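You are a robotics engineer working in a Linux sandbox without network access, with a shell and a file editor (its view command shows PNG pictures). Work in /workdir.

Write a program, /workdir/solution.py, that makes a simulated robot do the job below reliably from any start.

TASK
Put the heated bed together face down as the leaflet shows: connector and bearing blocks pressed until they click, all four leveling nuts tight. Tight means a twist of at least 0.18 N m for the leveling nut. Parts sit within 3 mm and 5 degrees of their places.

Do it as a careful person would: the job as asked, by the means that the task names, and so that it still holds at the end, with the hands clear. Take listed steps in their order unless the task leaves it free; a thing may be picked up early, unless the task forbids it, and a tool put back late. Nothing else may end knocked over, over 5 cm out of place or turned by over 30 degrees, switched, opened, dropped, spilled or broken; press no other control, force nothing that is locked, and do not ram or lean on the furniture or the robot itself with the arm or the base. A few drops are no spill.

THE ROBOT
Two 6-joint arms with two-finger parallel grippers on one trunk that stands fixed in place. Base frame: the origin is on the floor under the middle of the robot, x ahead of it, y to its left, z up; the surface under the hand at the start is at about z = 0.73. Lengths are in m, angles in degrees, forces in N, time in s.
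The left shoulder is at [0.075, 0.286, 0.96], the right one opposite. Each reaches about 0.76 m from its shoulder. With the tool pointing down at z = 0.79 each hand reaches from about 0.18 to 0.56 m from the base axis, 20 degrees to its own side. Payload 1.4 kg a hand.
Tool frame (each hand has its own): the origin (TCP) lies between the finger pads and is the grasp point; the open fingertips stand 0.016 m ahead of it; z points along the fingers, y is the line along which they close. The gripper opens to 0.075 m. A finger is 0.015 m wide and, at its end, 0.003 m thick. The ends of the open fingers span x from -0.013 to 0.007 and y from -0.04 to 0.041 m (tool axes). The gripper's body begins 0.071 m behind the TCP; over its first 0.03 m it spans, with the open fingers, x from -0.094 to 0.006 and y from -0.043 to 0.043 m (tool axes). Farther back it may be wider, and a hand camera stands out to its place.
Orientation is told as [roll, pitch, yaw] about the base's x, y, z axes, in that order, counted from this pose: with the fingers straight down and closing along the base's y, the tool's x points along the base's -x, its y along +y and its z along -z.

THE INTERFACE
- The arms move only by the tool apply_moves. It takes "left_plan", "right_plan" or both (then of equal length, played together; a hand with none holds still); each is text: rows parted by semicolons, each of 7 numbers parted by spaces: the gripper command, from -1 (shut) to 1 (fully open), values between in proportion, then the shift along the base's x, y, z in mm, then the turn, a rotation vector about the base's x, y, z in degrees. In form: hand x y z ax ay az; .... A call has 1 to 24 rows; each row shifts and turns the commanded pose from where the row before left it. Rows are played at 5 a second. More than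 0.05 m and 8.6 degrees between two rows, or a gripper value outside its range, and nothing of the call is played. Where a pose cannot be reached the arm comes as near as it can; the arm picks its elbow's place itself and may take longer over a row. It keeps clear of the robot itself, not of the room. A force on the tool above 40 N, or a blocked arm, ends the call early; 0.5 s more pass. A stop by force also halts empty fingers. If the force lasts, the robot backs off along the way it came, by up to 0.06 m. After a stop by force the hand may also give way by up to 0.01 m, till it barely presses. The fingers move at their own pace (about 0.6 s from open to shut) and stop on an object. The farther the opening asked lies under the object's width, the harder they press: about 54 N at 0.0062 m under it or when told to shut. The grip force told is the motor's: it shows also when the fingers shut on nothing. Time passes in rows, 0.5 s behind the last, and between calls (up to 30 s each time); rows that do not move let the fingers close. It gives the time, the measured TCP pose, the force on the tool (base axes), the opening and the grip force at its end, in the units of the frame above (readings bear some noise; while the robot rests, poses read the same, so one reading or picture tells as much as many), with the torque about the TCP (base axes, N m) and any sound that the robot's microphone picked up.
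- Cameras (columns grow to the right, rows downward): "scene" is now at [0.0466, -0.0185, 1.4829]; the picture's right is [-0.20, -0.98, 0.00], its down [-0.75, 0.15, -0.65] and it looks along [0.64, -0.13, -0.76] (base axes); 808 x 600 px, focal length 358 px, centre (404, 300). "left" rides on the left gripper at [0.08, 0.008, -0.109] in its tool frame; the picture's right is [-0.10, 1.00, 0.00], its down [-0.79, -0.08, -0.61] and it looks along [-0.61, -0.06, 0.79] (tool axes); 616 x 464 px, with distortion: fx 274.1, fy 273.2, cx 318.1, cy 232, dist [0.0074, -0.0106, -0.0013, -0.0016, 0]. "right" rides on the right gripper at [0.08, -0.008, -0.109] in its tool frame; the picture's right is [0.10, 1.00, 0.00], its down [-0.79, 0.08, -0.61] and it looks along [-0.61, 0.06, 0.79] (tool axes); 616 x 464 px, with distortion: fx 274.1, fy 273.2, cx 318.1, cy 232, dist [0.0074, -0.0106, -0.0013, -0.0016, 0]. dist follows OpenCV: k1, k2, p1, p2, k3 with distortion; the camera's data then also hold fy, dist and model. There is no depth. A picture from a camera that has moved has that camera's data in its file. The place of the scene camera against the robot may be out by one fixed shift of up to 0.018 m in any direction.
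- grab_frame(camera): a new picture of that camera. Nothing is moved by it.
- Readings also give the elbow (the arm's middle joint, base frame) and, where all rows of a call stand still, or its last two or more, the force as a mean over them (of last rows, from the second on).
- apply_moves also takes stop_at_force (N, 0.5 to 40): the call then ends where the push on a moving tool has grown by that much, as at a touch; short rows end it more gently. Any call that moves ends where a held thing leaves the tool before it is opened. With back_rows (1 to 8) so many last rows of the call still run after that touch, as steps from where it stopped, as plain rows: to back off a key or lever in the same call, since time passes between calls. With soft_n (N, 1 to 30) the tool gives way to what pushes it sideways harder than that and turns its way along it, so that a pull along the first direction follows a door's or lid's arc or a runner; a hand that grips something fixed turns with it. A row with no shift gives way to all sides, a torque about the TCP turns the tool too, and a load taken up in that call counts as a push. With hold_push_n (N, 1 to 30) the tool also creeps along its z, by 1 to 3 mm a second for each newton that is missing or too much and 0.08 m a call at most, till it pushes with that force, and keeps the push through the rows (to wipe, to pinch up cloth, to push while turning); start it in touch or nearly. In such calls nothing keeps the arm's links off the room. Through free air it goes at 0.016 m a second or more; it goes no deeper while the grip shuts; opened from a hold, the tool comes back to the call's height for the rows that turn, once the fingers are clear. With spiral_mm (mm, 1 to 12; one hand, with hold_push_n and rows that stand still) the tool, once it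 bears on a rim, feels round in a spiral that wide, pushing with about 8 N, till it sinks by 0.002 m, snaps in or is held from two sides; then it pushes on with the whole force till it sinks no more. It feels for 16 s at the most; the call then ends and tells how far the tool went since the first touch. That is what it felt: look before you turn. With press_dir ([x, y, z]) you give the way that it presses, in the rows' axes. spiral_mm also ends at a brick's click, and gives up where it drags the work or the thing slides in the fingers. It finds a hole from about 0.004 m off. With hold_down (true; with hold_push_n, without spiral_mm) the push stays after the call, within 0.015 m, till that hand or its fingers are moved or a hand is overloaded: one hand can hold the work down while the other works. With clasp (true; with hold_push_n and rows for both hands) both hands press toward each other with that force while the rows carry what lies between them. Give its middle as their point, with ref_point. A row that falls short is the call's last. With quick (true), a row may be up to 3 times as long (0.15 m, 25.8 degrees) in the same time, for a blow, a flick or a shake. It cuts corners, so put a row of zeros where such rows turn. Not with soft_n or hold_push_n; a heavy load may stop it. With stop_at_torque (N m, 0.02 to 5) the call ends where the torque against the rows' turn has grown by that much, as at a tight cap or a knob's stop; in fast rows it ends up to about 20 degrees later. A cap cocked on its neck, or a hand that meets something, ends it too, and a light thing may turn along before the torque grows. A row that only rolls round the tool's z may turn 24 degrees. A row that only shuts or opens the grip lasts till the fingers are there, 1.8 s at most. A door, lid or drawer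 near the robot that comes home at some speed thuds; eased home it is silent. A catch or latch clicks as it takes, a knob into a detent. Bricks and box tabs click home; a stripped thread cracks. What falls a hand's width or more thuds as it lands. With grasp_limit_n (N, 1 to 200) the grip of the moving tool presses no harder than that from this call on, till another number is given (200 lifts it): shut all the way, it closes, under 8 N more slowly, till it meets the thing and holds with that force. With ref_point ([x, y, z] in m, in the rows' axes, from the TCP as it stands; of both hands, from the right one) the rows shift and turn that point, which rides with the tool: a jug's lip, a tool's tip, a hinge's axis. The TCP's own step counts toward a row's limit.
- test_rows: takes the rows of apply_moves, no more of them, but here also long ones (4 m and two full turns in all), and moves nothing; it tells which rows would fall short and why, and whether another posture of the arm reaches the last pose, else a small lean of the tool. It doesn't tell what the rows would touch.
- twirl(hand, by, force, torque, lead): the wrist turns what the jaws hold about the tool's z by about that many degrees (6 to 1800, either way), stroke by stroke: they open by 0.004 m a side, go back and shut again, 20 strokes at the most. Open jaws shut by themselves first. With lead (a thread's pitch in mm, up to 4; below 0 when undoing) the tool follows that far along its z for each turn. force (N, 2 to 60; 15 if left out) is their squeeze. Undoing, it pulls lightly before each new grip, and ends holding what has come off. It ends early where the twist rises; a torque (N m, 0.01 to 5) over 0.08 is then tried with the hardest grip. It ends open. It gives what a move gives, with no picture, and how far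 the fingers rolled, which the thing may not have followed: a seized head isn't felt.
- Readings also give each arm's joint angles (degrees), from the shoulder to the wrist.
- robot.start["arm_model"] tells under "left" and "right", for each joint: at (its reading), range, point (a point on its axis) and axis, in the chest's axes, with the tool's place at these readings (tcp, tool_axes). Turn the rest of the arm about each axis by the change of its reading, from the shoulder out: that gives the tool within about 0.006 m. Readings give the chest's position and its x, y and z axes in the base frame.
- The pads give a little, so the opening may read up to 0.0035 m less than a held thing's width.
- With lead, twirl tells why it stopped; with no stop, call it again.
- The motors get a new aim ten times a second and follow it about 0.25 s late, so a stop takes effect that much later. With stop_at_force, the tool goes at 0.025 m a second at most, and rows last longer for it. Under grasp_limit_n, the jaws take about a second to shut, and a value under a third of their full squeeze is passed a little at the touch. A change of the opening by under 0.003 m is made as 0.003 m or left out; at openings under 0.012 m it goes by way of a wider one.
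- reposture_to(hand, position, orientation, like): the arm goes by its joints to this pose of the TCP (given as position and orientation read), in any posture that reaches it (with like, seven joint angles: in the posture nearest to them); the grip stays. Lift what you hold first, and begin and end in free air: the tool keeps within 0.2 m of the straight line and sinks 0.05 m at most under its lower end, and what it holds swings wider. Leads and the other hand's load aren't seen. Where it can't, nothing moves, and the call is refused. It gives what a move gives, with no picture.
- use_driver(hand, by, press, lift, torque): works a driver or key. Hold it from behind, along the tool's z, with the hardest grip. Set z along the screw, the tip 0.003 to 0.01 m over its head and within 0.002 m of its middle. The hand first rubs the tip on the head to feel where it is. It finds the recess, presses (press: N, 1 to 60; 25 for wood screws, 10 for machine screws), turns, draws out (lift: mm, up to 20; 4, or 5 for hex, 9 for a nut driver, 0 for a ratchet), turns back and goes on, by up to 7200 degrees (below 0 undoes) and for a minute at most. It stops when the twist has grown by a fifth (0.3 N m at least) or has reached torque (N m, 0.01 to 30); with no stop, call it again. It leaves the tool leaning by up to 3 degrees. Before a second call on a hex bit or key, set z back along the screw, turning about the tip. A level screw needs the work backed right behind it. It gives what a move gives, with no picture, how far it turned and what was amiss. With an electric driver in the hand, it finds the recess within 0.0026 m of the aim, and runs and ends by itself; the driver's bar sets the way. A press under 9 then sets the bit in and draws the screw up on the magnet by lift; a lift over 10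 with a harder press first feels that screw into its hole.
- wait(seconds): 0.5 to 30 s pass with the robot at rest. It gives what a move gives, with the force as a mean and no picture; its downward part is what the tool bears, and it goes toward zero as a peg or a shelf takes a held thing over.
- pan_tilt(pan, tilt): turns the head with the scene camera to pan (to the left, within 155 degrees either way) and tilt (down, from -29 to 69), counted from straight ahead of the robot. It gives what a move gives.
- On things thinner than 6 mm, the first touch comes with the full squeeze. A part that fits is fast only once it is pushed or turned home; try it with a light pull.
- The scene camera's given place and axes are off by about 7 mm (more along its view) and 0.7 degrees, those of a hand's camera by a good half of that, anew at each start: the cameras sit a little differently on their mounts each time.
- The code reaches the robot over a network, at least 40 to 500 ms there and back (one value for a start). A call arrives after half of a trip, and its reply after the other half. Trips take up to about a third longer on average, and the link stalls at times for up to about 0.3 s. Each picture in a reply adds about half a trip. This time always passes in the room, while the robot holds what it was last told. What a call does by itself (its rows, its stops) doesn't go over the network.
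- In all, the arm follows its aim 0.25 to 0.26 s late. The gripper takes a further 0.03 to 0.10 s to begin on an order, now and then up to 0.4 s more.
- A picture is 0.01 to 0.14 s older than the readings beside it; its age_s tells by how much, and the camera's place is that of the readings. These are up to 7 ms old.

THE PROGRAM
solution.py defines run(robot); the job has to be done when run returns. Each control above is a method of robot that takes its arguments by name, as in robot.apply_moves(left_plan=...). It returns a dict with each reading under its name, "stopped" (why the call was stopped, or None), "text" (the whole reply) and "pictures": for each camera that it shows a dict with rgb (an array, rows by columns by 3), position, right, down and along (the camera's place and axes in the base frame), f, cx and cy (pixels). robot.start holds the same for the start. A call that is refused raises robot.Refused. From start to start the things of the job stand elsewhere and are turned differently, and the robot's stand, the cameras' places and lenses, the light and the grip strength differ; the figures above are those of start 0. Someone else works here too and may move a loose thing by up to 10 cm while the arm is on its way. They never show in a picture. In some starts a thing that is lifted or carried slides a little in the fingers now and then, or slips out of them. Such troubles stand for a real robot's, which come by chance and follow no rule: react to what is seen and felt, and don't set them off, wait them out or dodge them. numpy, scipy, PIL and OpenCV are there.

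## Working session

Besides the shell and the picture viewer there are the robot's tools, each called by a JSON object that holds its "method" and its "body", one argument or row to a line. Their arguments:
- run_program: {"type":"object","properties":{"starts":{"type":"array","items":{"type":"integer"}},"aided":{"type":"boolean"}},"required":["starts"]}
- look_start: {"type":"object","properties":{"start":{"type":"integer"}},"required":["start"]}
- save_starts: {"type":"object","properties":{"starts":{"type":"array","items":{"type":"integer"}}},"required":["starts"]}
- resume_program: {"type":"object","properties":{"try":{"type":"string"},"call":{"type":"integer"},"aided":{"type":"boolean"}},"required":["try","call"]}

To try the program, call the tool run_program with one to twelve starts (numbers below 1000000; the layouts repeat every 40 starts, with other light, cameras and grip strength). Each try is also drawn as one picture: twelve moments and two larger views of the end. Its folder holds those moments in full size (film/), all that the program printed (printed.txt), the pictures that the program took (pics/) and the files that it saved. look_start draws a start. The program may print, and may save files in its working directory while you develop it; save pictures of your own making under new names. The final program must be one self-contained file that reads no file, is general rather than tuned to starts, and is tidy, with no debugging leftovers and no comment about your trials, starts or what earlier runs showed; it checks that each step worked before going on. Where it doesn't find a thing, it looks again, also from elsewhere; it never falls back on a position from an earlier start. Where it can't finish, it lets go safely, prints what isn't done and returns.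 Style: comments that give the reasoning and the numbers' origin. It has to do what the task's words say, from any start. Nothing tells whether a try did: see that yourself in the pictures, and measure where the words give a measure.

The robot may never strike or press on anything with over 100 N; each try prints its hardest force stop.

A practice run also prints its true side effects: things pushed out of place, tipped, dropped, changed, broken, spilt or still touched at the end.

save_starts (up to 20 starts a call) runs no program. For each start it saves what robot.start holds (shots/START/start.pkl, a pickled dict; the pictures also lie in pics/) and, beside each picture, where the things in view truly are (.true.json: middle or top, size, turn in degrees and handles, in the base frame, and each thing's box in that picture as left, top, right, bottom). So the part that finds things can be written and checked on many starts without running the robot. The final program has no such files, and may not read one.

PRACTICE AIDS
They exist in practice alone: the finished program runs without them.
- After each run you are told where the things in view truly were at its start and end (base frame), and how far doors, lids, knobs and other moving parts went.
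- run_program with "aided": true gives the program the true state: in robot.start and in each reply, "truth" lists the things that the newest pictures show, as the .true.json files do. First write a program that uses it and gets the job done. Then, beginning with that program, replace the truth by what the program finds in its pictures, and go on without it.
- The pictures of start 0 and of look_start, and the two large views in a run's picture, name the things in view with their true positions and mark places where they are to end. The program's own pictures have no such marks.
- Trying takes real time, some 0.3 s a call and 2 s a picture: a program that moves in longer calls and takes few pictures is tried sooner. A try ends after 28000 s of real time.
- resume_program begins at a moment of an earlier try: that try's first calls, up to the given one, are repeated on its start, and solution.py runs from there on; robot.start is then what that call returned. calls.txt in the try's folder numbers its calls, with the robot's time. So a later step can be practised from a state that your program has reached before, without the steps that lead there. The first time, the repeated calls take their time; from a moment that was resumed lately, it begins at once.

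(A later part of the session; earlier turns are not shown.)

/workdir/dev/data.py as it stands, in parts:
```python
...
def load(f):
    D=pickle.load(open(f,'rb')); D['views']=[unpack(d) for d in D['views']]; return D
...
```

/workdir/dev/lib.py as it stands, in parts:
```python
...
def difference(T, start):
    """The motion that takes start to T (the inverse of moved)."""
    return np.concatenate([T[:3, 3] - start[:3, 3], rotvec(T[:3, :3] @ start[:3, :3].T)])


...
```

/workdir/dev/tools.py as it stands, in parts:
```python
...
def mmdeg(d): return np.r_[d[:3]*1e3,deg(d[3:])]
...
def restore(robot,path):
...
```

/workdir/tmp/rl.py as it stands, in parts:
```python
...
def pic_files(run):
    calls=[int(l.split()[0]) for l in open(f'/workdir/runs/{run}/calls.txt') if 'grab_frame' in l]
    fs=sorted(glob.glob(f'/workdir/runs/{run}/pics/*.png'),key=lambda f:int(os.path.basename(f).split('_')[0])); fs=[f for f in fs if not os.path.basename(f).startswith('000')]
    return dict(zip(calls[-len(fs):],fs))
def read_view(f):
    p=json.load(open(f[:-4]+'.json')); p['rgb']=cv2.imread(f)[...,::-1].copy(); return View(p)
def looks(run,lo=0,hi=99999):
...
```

```bash
cd /workdir; cat runs/025_start39/log.txt | cut -c1-190 | head -150
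```

```text
spots strain relief [(0.68, 360, 160)]
examine strain relief False 0.73 [360. 160. 752.] [356.3 163.7 747.8] tilt 0.22 #61 TRUE-mine [0.4 0.2 0.2] tilt 0 yaw -1
spots connector [(0.92, 385, 247), (0.79, 545, -560), (0.45, 450, 155)]
examine connector False 0.69 [385.  247.5 752. ] [385.8 246.9 747.5] tilt 90.23 #65 TRUE-mine [-1.3 -1.   0.5] tilt 90 yaw -1
spots short spacer [(0.85, 248, 185), (0.1, 355, 537), (0.1, 420, 510)]
examine short spacer False 0.81 [247.5 185.  740. ] [245.8 183.7 735.6] tilt 0.13 #69 TRUE-mine [ 1.  -0.2  0.4] tilt 0 yaw -0
spots tall spacer [(0.87, 405, 335), (0.83, 415, 117), (0.82, 333, 42), (0.66, 383, 485), (0.65, 415, 577)]
examine tall spacer False 0.88 [405. 335. 752.] [404.4 334.9 751.2] tilt 0.34 #73 TRUE-mine [-0.2 -0.9 -0.2] tilt 0 yaw -0
examine tall spacer False 0.94 [415.  117.5 752. ] [413.6 118.6 750.5] tilt 0.23 #77 TRUE-mine [ 0.4 -0.6  0.5] tilt 0 yaw -0
examine tall spacer False 0.91 [332.5  42.5 752. ] [332.9  43.2 750.3] tilt 0.22 #81 TRUE-mine [0.3 0.5 0.7] tilt 0 yaw -0
spots carriage [(0.81, 503, 212)]
examine carriage False 0.89 [502.5 212.5 754. ] [502.  211.3 755.8] tilt 0.18 #85 TRUE-mine [-0.3  0.   0.2] tilt 0 yaw 0
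spots bearing block [(0.93, 390, -298), (0.85, 340, -73)]
examine bearing block False 0.53 [ 390.  -297.5  752. ] [ 388.5 -298.7  754.2] tilt 0.06 #90 TRUE-mine [-2.   0.4 -0.2] tilt 0 yaw -2
examine bearing block False 0.53 [340.  -72.5 752. ] [337.4 -73.  754.2] tilt 0.7 #94 TRUE-mine [-0.8  0.3 -0.2] tilt 0 yaw -0
spots leveling nut [(0.96, 405, -128), (0.94, 315, -315), (0.93, 543, -305), (0.87, 290, -138), (0.31, 468, 497), (0.31, 243, -550)]
examine leveling nut False 0.66 [ 405.  -127.5  752. ] [ 404.8 -128.6  747.9] tilt 0.23 #98 TRUE-mine [-0.1 -0.1  0.1] tilt 0 yaw 0
examine leveling nut False 0.7 [ 315. -315.  752.] [ 314.6 -317.3  747.9] tilt 0.35 #102 TRUE-mine [-1.6  0.5  0.1] tilt 0 yaw 0
examine leveling nut False 0.63 [ 542.5 -305.   752. ] [ 542.4 -305.1  748.6] tilt 0.26 #106 TRUE-mine [-0.4  0.6 -0.6] tilt 0 yaw 0
examine leveling nut False 0.73 [ 290.  -137.5  740. ] [ 291.6 -139.5  744.6] tilt 44.35 #110 TRUE-mine [-0.9 -0.5  1.4] tilt 44 yaw 0
better place 5.23 2.69 [459.5  -5.8 748. ] [-34.3 -14.5   0.    0.    0.   -7.5]
===== aside bearing block 2.1 right [ 448.1 -220.   742. ]
  take bearing block 0.47 [-0.6  0.1 -0.2 -0.4 -0.   0.5] 92 open 60.0 room 13.25 gap [ -0.9   1.2 -27.4  -0.6  -0.2   0.7] #113 TRUE-mine [-0.3 -0.2 -0. ] tilt 0 yaw -1
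  take bearing block 0.52 [-0.  -0.2 -0.   0.2  0.3  0.6] 70 open 60.0 room 13.25 gap [-0.4 -0.9 -0.7 -0.5 -0.1  0.8] #116 TRUE-mine [-0.4  0.1  0. ] tilt 0 yaw -2
  shut 31.6 32.0 29.6
   look 0.56 92  moved [-0.  -0.6  0.1 -1.8  0.1 -2.7] #119 TRUE-mine [-0.3  0.   1. ] tilt 0 yaw 1
   slid? 0.5 0.63 [-3.3 -1.8  0.6 -7.4 13.7 -0.1]
   look 0.5 105  moved [-0.  -0.2  0.3 -0.   0.1 -0.2] #122 TRUE-mine [-1.   0.  -0.7] tilt 1 yaw 2
  set [-2.3 -0.4  1.2 -2.6  0.  -1.5]
examine bearing block False 0.57 [ 445.7 -219.8  755.6] [ 445.8 -221.1  753.8] tilt 0.42 #132 TRUE-mine [-0.5 -0.1  0.2] tilt 0 yaw 0
better place 5.18 1.99 [459.4  -6.2 748. ] [-34.2 -14.    0.    0.    0.   -7.5]
drag -1.31 left 1 [ 53.8 -56.2  24.8] 16.0
  dragged 4.0 [3.7, -1.2, -0.1] [ 2.6 -3.8  0.   0.   0.   0.7]
better place 1.06 1.06 [431.6 -22.3 748. ] None
SAVED c00_149 call 149 cpu 19.01
===== 288.9 strain relief final cost 3.27 left from [356.3 163.7 747.8] 0.22 to [492.9  25.6 748. ] 0.0 tilts 17.99 18.0 [22.  18.8 20.8] 16.9 [-34.  67.  49.  48.   7.  24.]
  take strain relief 0.68 [ 0.4 -1.7 -0.1 -0.4  0.9  0.2] 0 open 44.9 room 9.0 gap [  1.3  -1.9 -13.3  -0.6   0.4   0.1] #154 TRUE-mine [ 1.8 -1.4  0.5] tilt 0 yaw -2
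  take strain relief 0.66 [ 0.8  0.9  0.1  0.1  0.6 -0.2] 0 open 44.9 room 9.0 gap [ 0.9  1.3 -0.6  0.4  0.7  0.1] #162 TRUE-mine [ 0.9 -2.3  0.5] tilt 0 yaw -1
  shut 17.4 16.9 34.1
   look 0.64 0  moved [-2.1 -2.5  1.2  2.6 -0.1  5.8] #166 TRUE-mine [ 0.8 -1.2  0.8] tilt 0 yaw -3
   look 0.64 44  moved [ 0.1 -0.2 -0.2  0.1 -0.1 -0.2] #169 TRUE-mine [ 2.3 -0.3  0.7] tilt 4 yaw -3
   look 0.65 48  moved [ 0.1  0.   0.  -0.1 -0.4 -0.1] #172 TRUE-mine [ 2.5 -0.5  0.7] tilt 4 yaw -3
   look 0.66 66  moved [ 0.  -0.  -0.  -0.   0.3 -0.2] #176 TRUE-mine [ 0.2 -0.5  0.4] tilt 5 yaw -3
  try [0. 0.] looks 2 miss [ 0.7 -0.2  0.  -0.6 -0.2  0.1] height 4.71
   look 0.66 69 S moved [-0.1  0.1  0.4 -0.2  0.8 -0.1] #180 TRUE-mine [0.1 0.  0.4] tilt 4 yaw -3
  at [ 1.4 -0.2 31.1 -0.7  0.5 -1. ] read [ 0.5  0.4 29.6] [-1.7, 1.5, 6.5]
   depth fix 1.56 [ 1.1 -0.3 -1.1]
   look 0.65 69  moved [ 0.2  0.2 -0.3  0.1 -0.6 -0.3] #182 TRUE-mine [-0.8  0.4  1.5] tilt 4 yaw -3
   look 0.67 69  moved [ 0.1  0.1 -0.2  0.1 -0.3 -0.2] #184 TRUE-mine [-1.4 -0.3  1.7] tilt 4 yaw -2
  try [0. 0.] looks 2 miss [-0.1  0.2  0.  -0.5  0.4 -0.5] height 2.7
   look 0.62 71 S moved [-0.  -0.   0.3  0.   0.4 -0. ] #187 TRUE-mine [-1.6  0.2  2.3] tilt 4 yaw -2
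  at [-0.2  0.4 20.5 -0.4  1.1 -1.1] read [-1.1  0.8 20.3] [-1.3, -0.1, 0.5]
   look 0.63 70  moved [-0.2 -0.3  0.2  0.3  0.3  0.5] #189 TRUE-mine [-1.6  0.4  1.5] tilt 4 yaw -2
  try [0. 0.] looks 1 miss [-2.5  1.   0.   0.1  1.9 -0.6] height 6.28
   look 0.54 72 S moved [ 0.  -0.   0.1  0.5 -0.3  0. ] #193 TRUE-mine [-1.6 -0.3  2.4] tilt 4 yaw -3
  at [ 1.  -0.   1.2  0.1  0.6  0.9] read [ 1.4 -1.   1.3] [-0.9, 1.1, 2.4]
   look 0.52 71 S moved [ 0.  -0.   0.2  0.4 -0.1 -0. ] #195 TRUE-mine [-1.5 -0.2  2.1] tilt 4 yaw -3
  at [ 1.  -0.1  0.5  0.3  0.2  0.9] read [ 2.2 -1.3 -0.2] [1.7, -1.9, 6.6]
  in place? strain relief 0.68 [-0.6  0.7  1.3  1.8  0.2 -0.4] 80 #198 TRUE-mine [-0.4 -0.3  0.5] tilt 0 yaw -2
SAVED c01_198 call 198 cpu 22.4
===== 369.4 connector  cost 8.72 left from [385.8 246.9 747.5] 90.23 to [ 347.1 -200.1  742.5] 6.0 tilts 36.23 48.0 [ -0.  -13.4  21.9] 18.0 [-61.  51.  93. -12.  -1.  -1.]
  take connector 0.91 [ 1.4 -2.2  0.4 -1.4 -0.2 -1.3] 0 open 46.0 room 13.0 gap [  5.9  -2.8 -11.1  -1.5  -1.4  -1.7] #202 TRUE-mine [-0.3 -3.   0.4] tilt 90 yaw -1
  take connector 0.9 [ 0.   0.2  0.1 -0.7 -0.2 -0.1] 0 open 46.0 room 13.0 gap [ 1.3  0.3  0.8  0.3 -0.2 -0.3] #207 TRUE-mine [-0.3 -2.3  0.4] tilt 90 yaw -1
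  shut 17.0 18.0 29.9
   look 0.57 0  moved [-0.4  0.7  1.   1.   2.1  2.3] #210 TRUE-mine [-0.6 -2.4 -0.3] tilt 90 yaw -1
   slid? 0.3 0.46 [-0.8  1.1  1.1  4.7  2.5  0.7]
   look 0.46 0  moved [-1.5 -0.2  0.6  0.9  5.9  0.3] #214 TRUE-mine [ 0.4 -1.7  1.1] tilt 3 yaw -2
  set [-1.1  3.5 -0.7  5.9  4.9  1. ]
examine connector False 0.77 [ 347.3 -198.5  751.5] [ 345.8 -200.2  752.1] tilt 0.22 #225 TRUE-mine [ 0.9 -0.8 -0.1] tilt 0 yaw -2
===== 424.0 connector final cost 2.51 right from [ 345.8 -200.2  752.1] 0.22 to [490.5 -35.4 746. ] 0.0 tilts 11.78 12.0 [-2.8  0.  28.2] 12.0 [33. 67. 48. 60.  8. 53.]
  take connector 0.81 [ 0.7 -0.5  0.1 -0.4 -0.3 -1.4] 79 open 40.0 room 12.8 gap [  1.4   0.8 -13.8  -0.3  -0.4  -1.2] #228 TRUE-mine [ 0.3 -0.5 -0.2] tilt 0 yaw -0
  take connector 0.66 [ 0.3 -0.2  0.   0.1  0.1  0.4] 68 open 40.0 room 12.8 gap [ 1.1 -0.3 -0.2 -0.3 -0.3  0.6] #231 TRUE-mine [ 0.1 -0.3 -0.3] tilt 0 yaw -0
  shut 11.2 12.0 32.9
   look 0.61 71  moved [ 0.1 -0.3  0.  -0.3 -0.4  0.1] #235 TRUE-mine [ 0.2 -0.4 -0.4] tilt 1 yaw -1
   look 0.58 103  moved [-0.1  0.  -0.1  0.2  0.4 -0. ] #238 TRUE-mine [ 0.1 -0.8 -0.5] tilt 1 yaw -0
   look 0.6 87  moved [-0.  -0.  -0.1 -0.2  0.1  0.1] #241 TRUE-mine [-0.1 -0.4  0.2] tilt 1 yaw 0
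   look 0.58 131  moved [-0.   0.2 -0.   0.5  0.   0. ] #245 TRUE-mine [-0.5  0.3  0.2] tilt 2 yaw -0
   look 0.6 90  moved [ 0.  -0.2  0.  -0.  -0.   0. ] #249 TRUE-mine [-0.3 -0.5  0. ] tilt 1 yaw -1
   look 0.63 128  moved [-0.1  0.1 -0.   0.5  0.3 -0.1] #251 TRUE-mine [-0.4  0.4 -0.1] tilt 2 yaw 0
  try [0. 0.] looks 4 miss [-1.1  0.1  0.   1.4 -0.2 -0.5] height 4.84
   look 0.55 128 S moved [ 0.2  0.1  0.2  0.5 -0.8 -0.1] #255 TRUE-mine [-0.1  0.9 -0.5] tilt 2 yaw -0
  at [-0.3 -0.1  8.5  1.9 -1.4 -1.7] read [-0.5  0.5  7.7] [-3.1, -1.5, 3.5]
   depth fix 1.75 [ 0.1  1.2 -1.2]
   look 0.61 134  moved [-0.2 -0.  -0.3  0.1  0.9 -0.3] #257 TRUE-mine [-1.  -1.4  1. ] tilt 2 yaw 1
   look 0.61 134  moved [-0.1 -0.1  0.  -0.1  0.2  0.2] #266 TRUE-mine [-0.4 -0.4  0.8] tilt 2 yaw -0
   look 0.63 135  moved [-0.   0.  -0.1  0.   0.1 -0.3] #275 TRUE-mine [ 0.2 -1.1  0.8] tilt 2 yaw -0
   look 0.59 135  moved [-0.   0.   0.   0.4  0.   0.1] #284 TRUE-mine [-0.2 -1.1  0.6] tilt 2 yaw -0
  try [0. 0.] looks 4 miss [0.3 0.7 0.  3.1 0.1 0. ] height 5.07
   look 0.53 129 S moved [ 0.2  0.1  0.1  0.2 -0.8 -0.2] #288 TRUE-mine [-0.4 -0.6 -0.1] tilt 2 yaw 0
  at [ 1.1 -0.   7.2  3.2 -0.8 -1.4] read [1.1 0.3 6. ] [-3.7, -1.9, 3.9]
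   look 0.6 137  moved [-0.2  0.  -0.2  0.   0.6 -0.3] #290 TRUE-mine [-0.8 -0.9  0.8] tilt 3 yaw 0
   look 0.65 135  moved [-0.1 -0.1 -0.  -0.   0.3  0. ] #299 TRUE-mine [-0.4 -0.8  0.8] tilt 2 yaw 1
   look 0.61 135  moved [-0.  -0.2  0.1 -0.4 -0.   0.3] #308 TRUE-mine [ 0.2 -0.3  0.4] tilt 2 yaw 0
   look 0.62 135  moved [ 0.   0.1 -0.1 -0.  -0.1 -0.1] #317 TRUE-mine [ 0.2 -0.5  1.1] tilt 2 yaw -0
  try [0.7 0. ] looks 4 miss [-0.8 -0.3  0.   3.5  0.5 -0. ] height 3.63
   look 0.57 132 S moved [ 0.3  0.1  0.3  0.1 -1.3 -0.1] #321 TRUE-mine [-0.4 -1.   0.6] tilt 3 yaw 0
  at [ 0.5 -0.1  7.4  3.6 -0.9 -1.4] read [-0.2  0.8  6.1] [-1.6, -1.1, 3.4]
   look 0.56 133  moved [ 0.   0.   0.  -0.  -0.1 -0.1] #323 TRUE-mine [-0.4 -1.   0.5] tilt 3 yaw 1
   look 0.6 135  moved [-0.3 -0.  -0.3 -0.   1.1  0.1] #332 TRUE-mine [ 0.1 -0.9  0.5] tilt 3 yaw 1
   look 0.58 134  moved [-0.   0.  -0.1  0.2  0.2 -0.1] #341 TRUE-mine [-0.2 -0.2  0.4] tilt 3 yaw 1
   look 0.59 134  moved [-0.  -0.2 -0.  -0.4  0.1  0.3] #350 TRUE-mine [-0.3 -1.   1.1] tilt 3 yaw 1
  try [-0.7  0. ] looks 4 miss [-0.8 -0.1  0.   3.6  1.1 -0.7] height 2.65
   look 0.57 133 S moved [ 0.3  0.1  0.4  0.2 -1.  -0.1] #354 TRUE-mine [-0.3 -1.2  0.4] tilt 3 yaw 1
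  at [-0.5  0.1  7.6  3.9 -0.2 -1.7] read [-1.   0.5  6.4] [-2.9, -1.7, 2.6]
   look 0.59 134  moved [ 0.1  0.1  0.1 -0.3 -0.5  0.1] #356 TRUE-mine [-0.2 -1.2  0.6] tilt 3 yaw 0
   look 0.6 134  moved [-0.3 -0.  -0.2  0.   1.   0.1] #365 TRUE-mine [ 0.1 -0.7  1.1] tilt 3 yaw 1
   look 0.58 134  moved [-0.1 -0.  -0.1  0.2  0.2 -0.2] #374 TRUE-mine [ 0.6 -1.   0.8] tilt 3 yaw 1
   look 0.59 134  moved [-0.  -0.  -0.1 -0.   0.1  0. ] #383 TRUE-mine [-0.1 -0.7  0.9] tilt 3 yaw 0
  try [0.3 0.6] looks 4 miss [ 0.  -0.3  0.   3.9  0.2  1. ] height 2.84
   look 0.56 134 S moved [ 0.2  0.   0.1 -0.  -0.6  0. ] #387 TRUE-mine [ 0.5 -0.6  0.3] tilt 3 yaw 0
  at [ 1.  -0.1  7.7  3.8 -0.7 -0.3] read [1.3 0.7 6.6] [-1.7, -1.0, 3.8]
   look 0.56 134  moved [ 0.1  0.   0.1  0.1 -0.2 -0.1] #389 TRUE-mine [ 0.5 -0.7  0.2] tilt 3 yaw 1
   look 0.62 132  moved [-0.2 -0.2 -0.2 -0.3  0.7  0.4] #398 TRUE-mine [-0.1 -0.8  1.1] tilt 2 yaw -0
   look 0.6 134  moved [-0.1 -0.  -0.1 -0.1  0.4  0.2] #407 TRUE-mine [ 0.3 -1.   0.7] tilt 2 yaw 0
   look 0.59 135  moved [ 0.   0.2  0.1  0.2 -0.  -0.4] #416 TRUE-mine [ 0.5 -0.9  0.7] tilt 3 yaw 0
  try [ 0.3 -0.6] looks 4 miss [0.4 1.1 0.  3.8 0.3 0.7] height 2.02
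   look 0.56 133 S moved [ 0.2  0.   0.1  0.  -0.6 -0.1] #420 TRUE-mine [ 0.5 -0.9  0.2] tilt 3 yaw 0
  at [ 1.3 -0.2  7.8  3.7 -0.6 -0.4] read [1.8 0.8 6.9] [-2.3, -1.1, 2.9]
   look 0.56 135  moved [ 0.   0.   0.  -0.1 -0.   0.1] #422 TRUE-mine [ 0.5 -0.9  0.3] tilt 3 yaw 0
   look 0.6 135  moved [-0.1 -0.  -0.1  0.1  0.4 -0.1] #431 TRUE-mine [ 0.1 -0.7  0.8] tilt 3 yaw 0
   look 0.57 135  moved [ 0.1  0.   0.  -0.  -0.2  0.1] #440 TRUE-mine [ 0.7 -1.   0.1] tilt 3 yaw -0
   look 0.55 135  moved [ 0.2 -0.   0.2  0.  -0.9 -0.2] #449 TRUE-mine [-0.2 -1.1 -0. ] tilt 3 yaw 0
  try [-0.3  0.6] looks 4 miss [-0.5  0.2  0.   3.5 -0.8  0.7] height 1.72
   look 0.57 134 S moved [ 0.1 -0.   0.  -0.1 -0.5  0. ] #453 TRUE-mine [ 0.7 -0.5  0.3] tilt 3 yaw 1
  at [ 0.1  0.   7.7  3.3 -1.4 -0.5] read [0.1 0.4 7.3] [-0.6, 0.2, 3.0]
   look 0.57 133  moved [-0.1  0.  -0.1  0.   0.2 -0.1] #455 TRUE-mine [-0.2 -0.5  0.7] tilt 3 yaw 0
   look 0.61 134  moved [-0.3 -0.3 -0.2 -0.4  1.2  0.1] #464 TRUE-mine [ 0.5 -0.7  1. ] tilt 2 yaw 1
   look 0.59 134  moved [-0.1  0.2 -0.1  0.2  0.4  0. ] #473 TRUE-mine [ 0.1 -1.1  1.1] tilt 2 yaw 1
   look 0.6 132  moved [-0.  -0.2  0.  -0.3  0.   0.2] #482 TRUE-mine [ 0.5 -0.5  1.2] tilt 2 yaw -0
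  try [-0.3 -0.6] looks 4 miss [-0.6 -0.9  0.   2.5  0.7  1.1] height 2.55
   look 0.58 133 S moved [ 0.3  0.2  0.3  0.2 -1.2 -0.3] #486 TRUE-mine [-0.3 -0.9  1.1] tilt 2 yaw 1
  at [ 0.3 -0.1  7.9  3.  -0.5 -0.2] read [-1.9  0.2  6.8] [-2.6, -1.2, 3.7]
   look 0.57 133  moved [ 0.1  0.  -0.1  0.1 -0.3 -0.1] #488 TRUE-mine [-0.2 -0.8  0.9] tilt 2 yaw 1
   look 0.62 133  moved [-0.3 -0.1 -0.2  0.   1.1  0.1] #497 TRUE-mine [-0.5 -1.   0.3] tilt 2 yaw 0
   look 0.6 132  moved [-0.   0.1 -0.   0.2  0.2 -0.2] #506 TRUE-mine [-0.1 -1.2  0.4] tilt 2 yaw 0
   look 0.6 134  moved [ 0.  -0.   0.1  0.1 -0.2 -0.2] #515 TRUE-mine [-0.3 -1.3  0.1] tilt 2 yaw 1
  try [1.4 0. ] looks 4 miss [ 0.7  0.8  0.   2.8 -0.5  0.2] height 2.58
   look 0.55 129 S moved [ 0.1  0.   0.  -0.1 -0.3 -0. ] #519 TRUE-mine [-0.3 -0.9  0.6] tilt 2 yaw 1
  at [ 1.4 -0.1  7.4  2.5 -0.8 -1.1] read [1.8 0.8 6.6] [-2.4, -1.3, 2.2]
   look 0.55 131  moved [ 0.1 -0.   0.  -0.1 -0.2  0. ] #521 TRUE-mine [-0.3 -0.9  0.4] tilt 2 yaw 1
   look 0.56 132  moved [ 0.2  0.   0.2 -0.1 -0.6  0.1] #530 TRUE-mine [ 0.3 -0.6  0.4] tilt 1 yaw 1
   look 0.58 130  moved [ 0.  -0.2  0.  -0.3 -0.1  0.4] #539 TRUE-mine [ 0.  -0.3  0.6] tilt 1 yaw 1
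   look 0.56 131  moved [-0.   0.2  0.   0.3  0.1 -0. ] #541 TRUE-mine [-0.  -0.5  0.7] tilt 1 yaw 1
  try [-1.4  0. ] looks 4 miss [-0.1  0.5  0.   1.2 -1.1  0.3] height 2.05
   look 0.55 131 S moved [ 0.1 -0.1  0.  -0.  -0.4  0.1] #545 TRUE-mine [ 0.  -1.1 -0. ] tilt 1 yaw 1
  at [-1.3 -0.2  9.   0.8 -1.5 -0.9] read [-1.8  0.9  8. ] [-1.4, -1.0, 4.1]
   look 0.58 132  moved [-0.4  0.1 -0.4  0.2  1.5  0. ] #547 TRUE-mine [-0.1 -0.2  0.9] tilt 1 yaw 0
   look 0.6 131  moved [-0.  -0.   0.  -0.   0.1  0.1] #549 TRUE-mine [-0.6 -0.7  0.3] tilt 1 yaw 1
   look 0.61 130  moved [-0.1 -0.2 -0.  -0.4  0.2  0.3] #552 TRUE-mine [-0.2 -0.6  0.9] tilt 1 yaw -0
   look 0.59 131  moved [-0.1  0.2  0.   0.3  0.2 -0.3] #557 TRUE-mine [-0.1 -1.   0.4] tilt 1 yaw 0
```

```bash
cd /workdir; cat tmp/rimv.py; cut -c1-200 runs/026_start8/log.txt | head -30; ls runs/026_start8
```

```text
exec(open('/workdir/tmp/rl.py').read())
run,pk=sys.argv[1],sys.argv[2]; cell=restore(None,f'runs/{pk}'); ims=[]
for n in sys.argv[3:]:
  for v in list(looks(run,int(n),int(n)))[:1]:
    im=(255*(v.picture/255)**.7).astype(np.uint8)[...,::-1].copy()
    for u in v.project(apply(cell.plate,RIM)): cv2.circle(im,tuple((u*16).round().astype(int).clip(-99999,99999)),12,(0,0,255),-1,cv2.LINE_AA,4)
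    ims.append(im)
cv2.imwrite('tmp/m.jpg',np.hstack(ims))
SAVED c01_201 call 201 cpu 0.76
===== 337.0 connector  cost 11.46 left from [409.1 305.8 747. ] 89.96 to [380. 335. 748.] 90.0 tilts 12.04 12.0 [ -0.  -13.7  11.6] 18.0 [ 10.  30. 121.  29.   9.  80.]
  take connector 0.82 [-0.1  0.5  0.   0.3  0.2 -0.3] 0 open 46.0 room 12.99 gap [ -1.   -0.8 -13.7   0.3   0.3  -0.1] #204 TRUE-mine [ 0.5 -1.2  1. ] tilt 90 yaw 1
  take connector 0.77 [-0.   2.1 -0.   0.1 -0.2  0.3] 0 open 46.0 room 12.99 gap [ 0.6  1.4  0.9  1.1 -0.4 -0.1] #209 TRUE-mine [ 0.5 -3.3  1. ] tilt 90 yaw 0
  shut 17.2 18.0 33.9
   look 0.64 0  moved [-0.   0.2  0.5 -0.5  1.3  0.5] #213 TRUE-mine [ 0.7 -2.6  0.7] tilt 90 yaw -1
   look 0.84 0  moved [0. 0. 0. 0. 0. 0.] #216 TRUE-mine [ 0.4 -1.2  0.9] tilt 90 yaw -1
  set [ 0.3 -0.  -1.   0.   0.3 -0.3]
examine connector False 0.82 [380.3 345.  747.1] [380.2 344.  747.3] tilt 89.94 #226 TRUE-mine [ 0.6 -1.   0.7] tilt 90 yaw -0
===== 378.3 connector  cost 8.08 left from [380.2 344.  747.3] 89.94 to [379.3 -93.7 742.5] 6.0 tilts 35.94 48.0 [ -0.  -13.4  21.9] 18.0 [-48.  42. 115. -22. -11.  -7.]
  take connector 0.89 [-1.1 -0.7 -0.3 -0.9  0.2  0.4] 0 open 46.0 room 13.0 gap [ -1.    1.2 -13.4  -0.9  -0.3   0.7] #230 TRUE-mine [ 1.7 -0.3  1.1] tilt 90 yaw -0
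  take connector 0.95 [ 0.4 -1.6  0.1 -0.7  0.3 -0. ] 0 open 46.0 room 13.0 gap [-0.  -2.3 -0.6 -1.3  0.1  0.3] #235 TRUE-mine [1.3 1.3 1.1] tilt 90 yaw -0
  shut 17.2 18.0 34.5
   look 0.85 0  moved [ 0.2  0.2 -0.5  1.3  1.  -1.9] #239 TRUE-mine [1.2 1.1 1.8] tilt 90 yaw 1
   slid? 0.52 0.64 [ 0.2 -0.1  1.2 -1.1 -0.1 -0.2]
   look 0.52 45  moved [0. 0. 0. 0. 0. 0.] #243 TRUE-mine [1.  1.2 1.2] tilt 5 yaw -1
  set [-0.7  1.8 -1.8  0.1  0.3  0.5]
examine connector False 0.85 [379.1 -92.8 750.6] [379.5 -91.  751.2] tilt 0.23 #253 TRUE-mine [-0.4  0.2  0.8] tilt 0 yaw -0
===== 422.7 connector final cost 2.02 left from [379.5 -91.  751.2] 0.23 to [485.2  35.1 746. ] 0.0 tilts 18.19 18.0 [-0.  -4.2 27.8] 18.0 [-32.  55.  71.  40.   7.  33.]
  take connector 0.84 [ 1.9  1.5 -0.  -1.1 -0.6  1. ] None open 46.0 room 12.93 gap [  3.    3.8 -15.6  -0.8  -0.6   1.1] #257 TRUE-mine [-2.1 -1.4  0.8] tilt 0 yaw -1
  take connector 0.25 [ 0.5 -0.3 -0.  -0.  -0.1  3.7] 61 open 46.0 room 12.93 gap [-0.3 -0.  -1.3  0.1 -0.2  3.8] #264 TRUE-mine [-2.7 -1.1  0.8] tilt 0 yaw -5
  shut 17.2 18.0 34.3
   look 0.62 61  moved [ 0.3 -0.2  1.1 -0.1 -1.1 -0.5] #268 TRUE-mine [ 0.2 -0.7 -0. ] tilt 0 yaw 0
   look 0.61 81  moved [0. 0. 0. 0. 0. 0.] #272 TRUE-mine [-0.4 -0.3 -0.1] tilt 2 yaw 0
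   look 0.45 60  moved [0. 0. 0. 0. 0. 0.] #279 TRUE-mine [-8.7 -0.2  0.2] tilt 7 yaw 0
   look 0.4 63  moved [0. 0. 0. 0. 0. 0.] #283 TRUE-mine [-8.3  0.3 -0.2] tilt 9 yaw -1
  try 474.7 looks 3 miss [ 0.2  0.1  0.   0.6 -0.3  0. ] height 2.84
   look 0.42 85 S moved [0. 0. 0. 0. 0. 0.] #285 TRUE-mine [-0.2 -0.2  0.4] tilt 9 yaw -1
  at [ -3.7  -3.3   9.7  -4.5 -10.3   0. ] read [ 4.  -2.3  9.6] [-1.8, 1.8, 3.0]
   look 0.4 89 S moved [0. 0. 0. 0. 0. 0.] #287 TRUE-mine [-0.1 -0.4 -0.3] tilt 9 yaw -0
c01_201.pkl
c01_424.pkl
calls.txt
film
film.png
gauge.txt
glides.txt
log.txt
looks.pkl
pics
printed.txt
pulses.txt
s
solution.py
```

```bash
cd /workdir; sed -n 250,262p runs/026_start8/calls.txt | cut -c1-220; cat > tmp/t40.py <<'E'
exec(open('/workdir/tmp/rl.py').read())
run='026_start8'; fs=pic_files(run); cell=restore(None,'runs/026_start8/c01_201.pkl')
for v in looks(run,200,300):
    raw=read_view(fs[v.call]).pose
    print(v.call,v.name,mmdeg(difference(v.pose,raw)), json.load(open(fs[v.call][:-4]+'.json')).get('age_s'))
E
timeout 100 python3 -u tmp/t40.py; timeout 100 python3 -u tmp/rimv.py 026_start8 026_start8/c01_201.pkl 257 264
```

```text
250 426.2 s apply_moves
251 426.3 s grab_frame
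252 431.0 s apply_moves
253 431.1 s grab_frame
254 435.8 s apply_moves
255 437.4 s apply_moves
256 442.7 s apply_moves
257 442.8 s grab_frame
258 444.3 s apply_moves
259 445.5 s apply_moves
260 446.7 s apply_moves
261 447.8 s apply_moves
262 449.0 s apply_moves
204 take 0.82 [ 6.8  2.2 -1.4  3.  -1.1 -0.5] 0.043
209 take 0.77 [ 6.7  4.3 -1.9  3.1 -1.1 -0.2] 0.025
213 0.64 0 [ 6.5  3.8 -1.6  3.  -1.1 -0.2] 0.026
216 0.84 0 [ 2.5  4.  -3.2  2.5 -0.7 -1. ] 0.022
226 ex 0.82 [ 7.2  1.2  2.3  3.5 -1.  -0.7] 0.041
230 take 0.89 [-1.1 -0.7 -8.7  2.8 -0.4 -2.3] 0.019
235 take 0.95 [-0.9 -1.2 -9.2  2.8 -0.3 -2.3] 0.025
239 0.85 0 [-0.8 -0.9 -9.1  2.8 -0.4 -2.3] 0.016
243 0.52 45 [ 4.3 -1.7  4.2  1.4 -2.9  1.6] 0.028
253 ex 0.85 [-6.   3.5 10.4  3.4 -0.5  4.2] 0.023
257 take 0.84 [ 6.  -2.8  0.6  1.5 -3.5  0.2] 0.039
264 take 0.25 [ 5.  -4.   0.5  1.5 -3.3 -0.1] 0.026
268 0.62 61 [ 5.1 -3.9  0.5  1.5 -3.3 -0.1] 0.023
272 0.61 81 [ 6.  -1.2 -3.   2.2 -2.4 -0.3] 0.015
279 0.45 60 [ 6.4 -0.6 -1.7  2.4 -2.3  0.2] 0.03
283 0.40 63 [ 6.2 -0.3 -1.3  2.4 -2.3  0.4] 0.024
285 0.42 85 [-1.8 -0.2 -1.   2.2 -2.4  0.4] 0.04
287 0.40 89 [-1.3 -0.9 -0.8  1.8 -2.5  0.3] 0.034
289 0.44 90 [-0.2 -1.9 -0.7  1.5 -2.9  0.2] 0.018
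291 0.44 90 [-0.2 -2.2 -0.3  1.5 -3.   0.2] 0.035
292 0.45 90 [-0.2 -2.3 -0.2  1.5 -2.9  0.2] 0.029
294 0.47 79 [ 6.3 -0.1 -2.2  2.4 -2.3  0.2] 0.043
```

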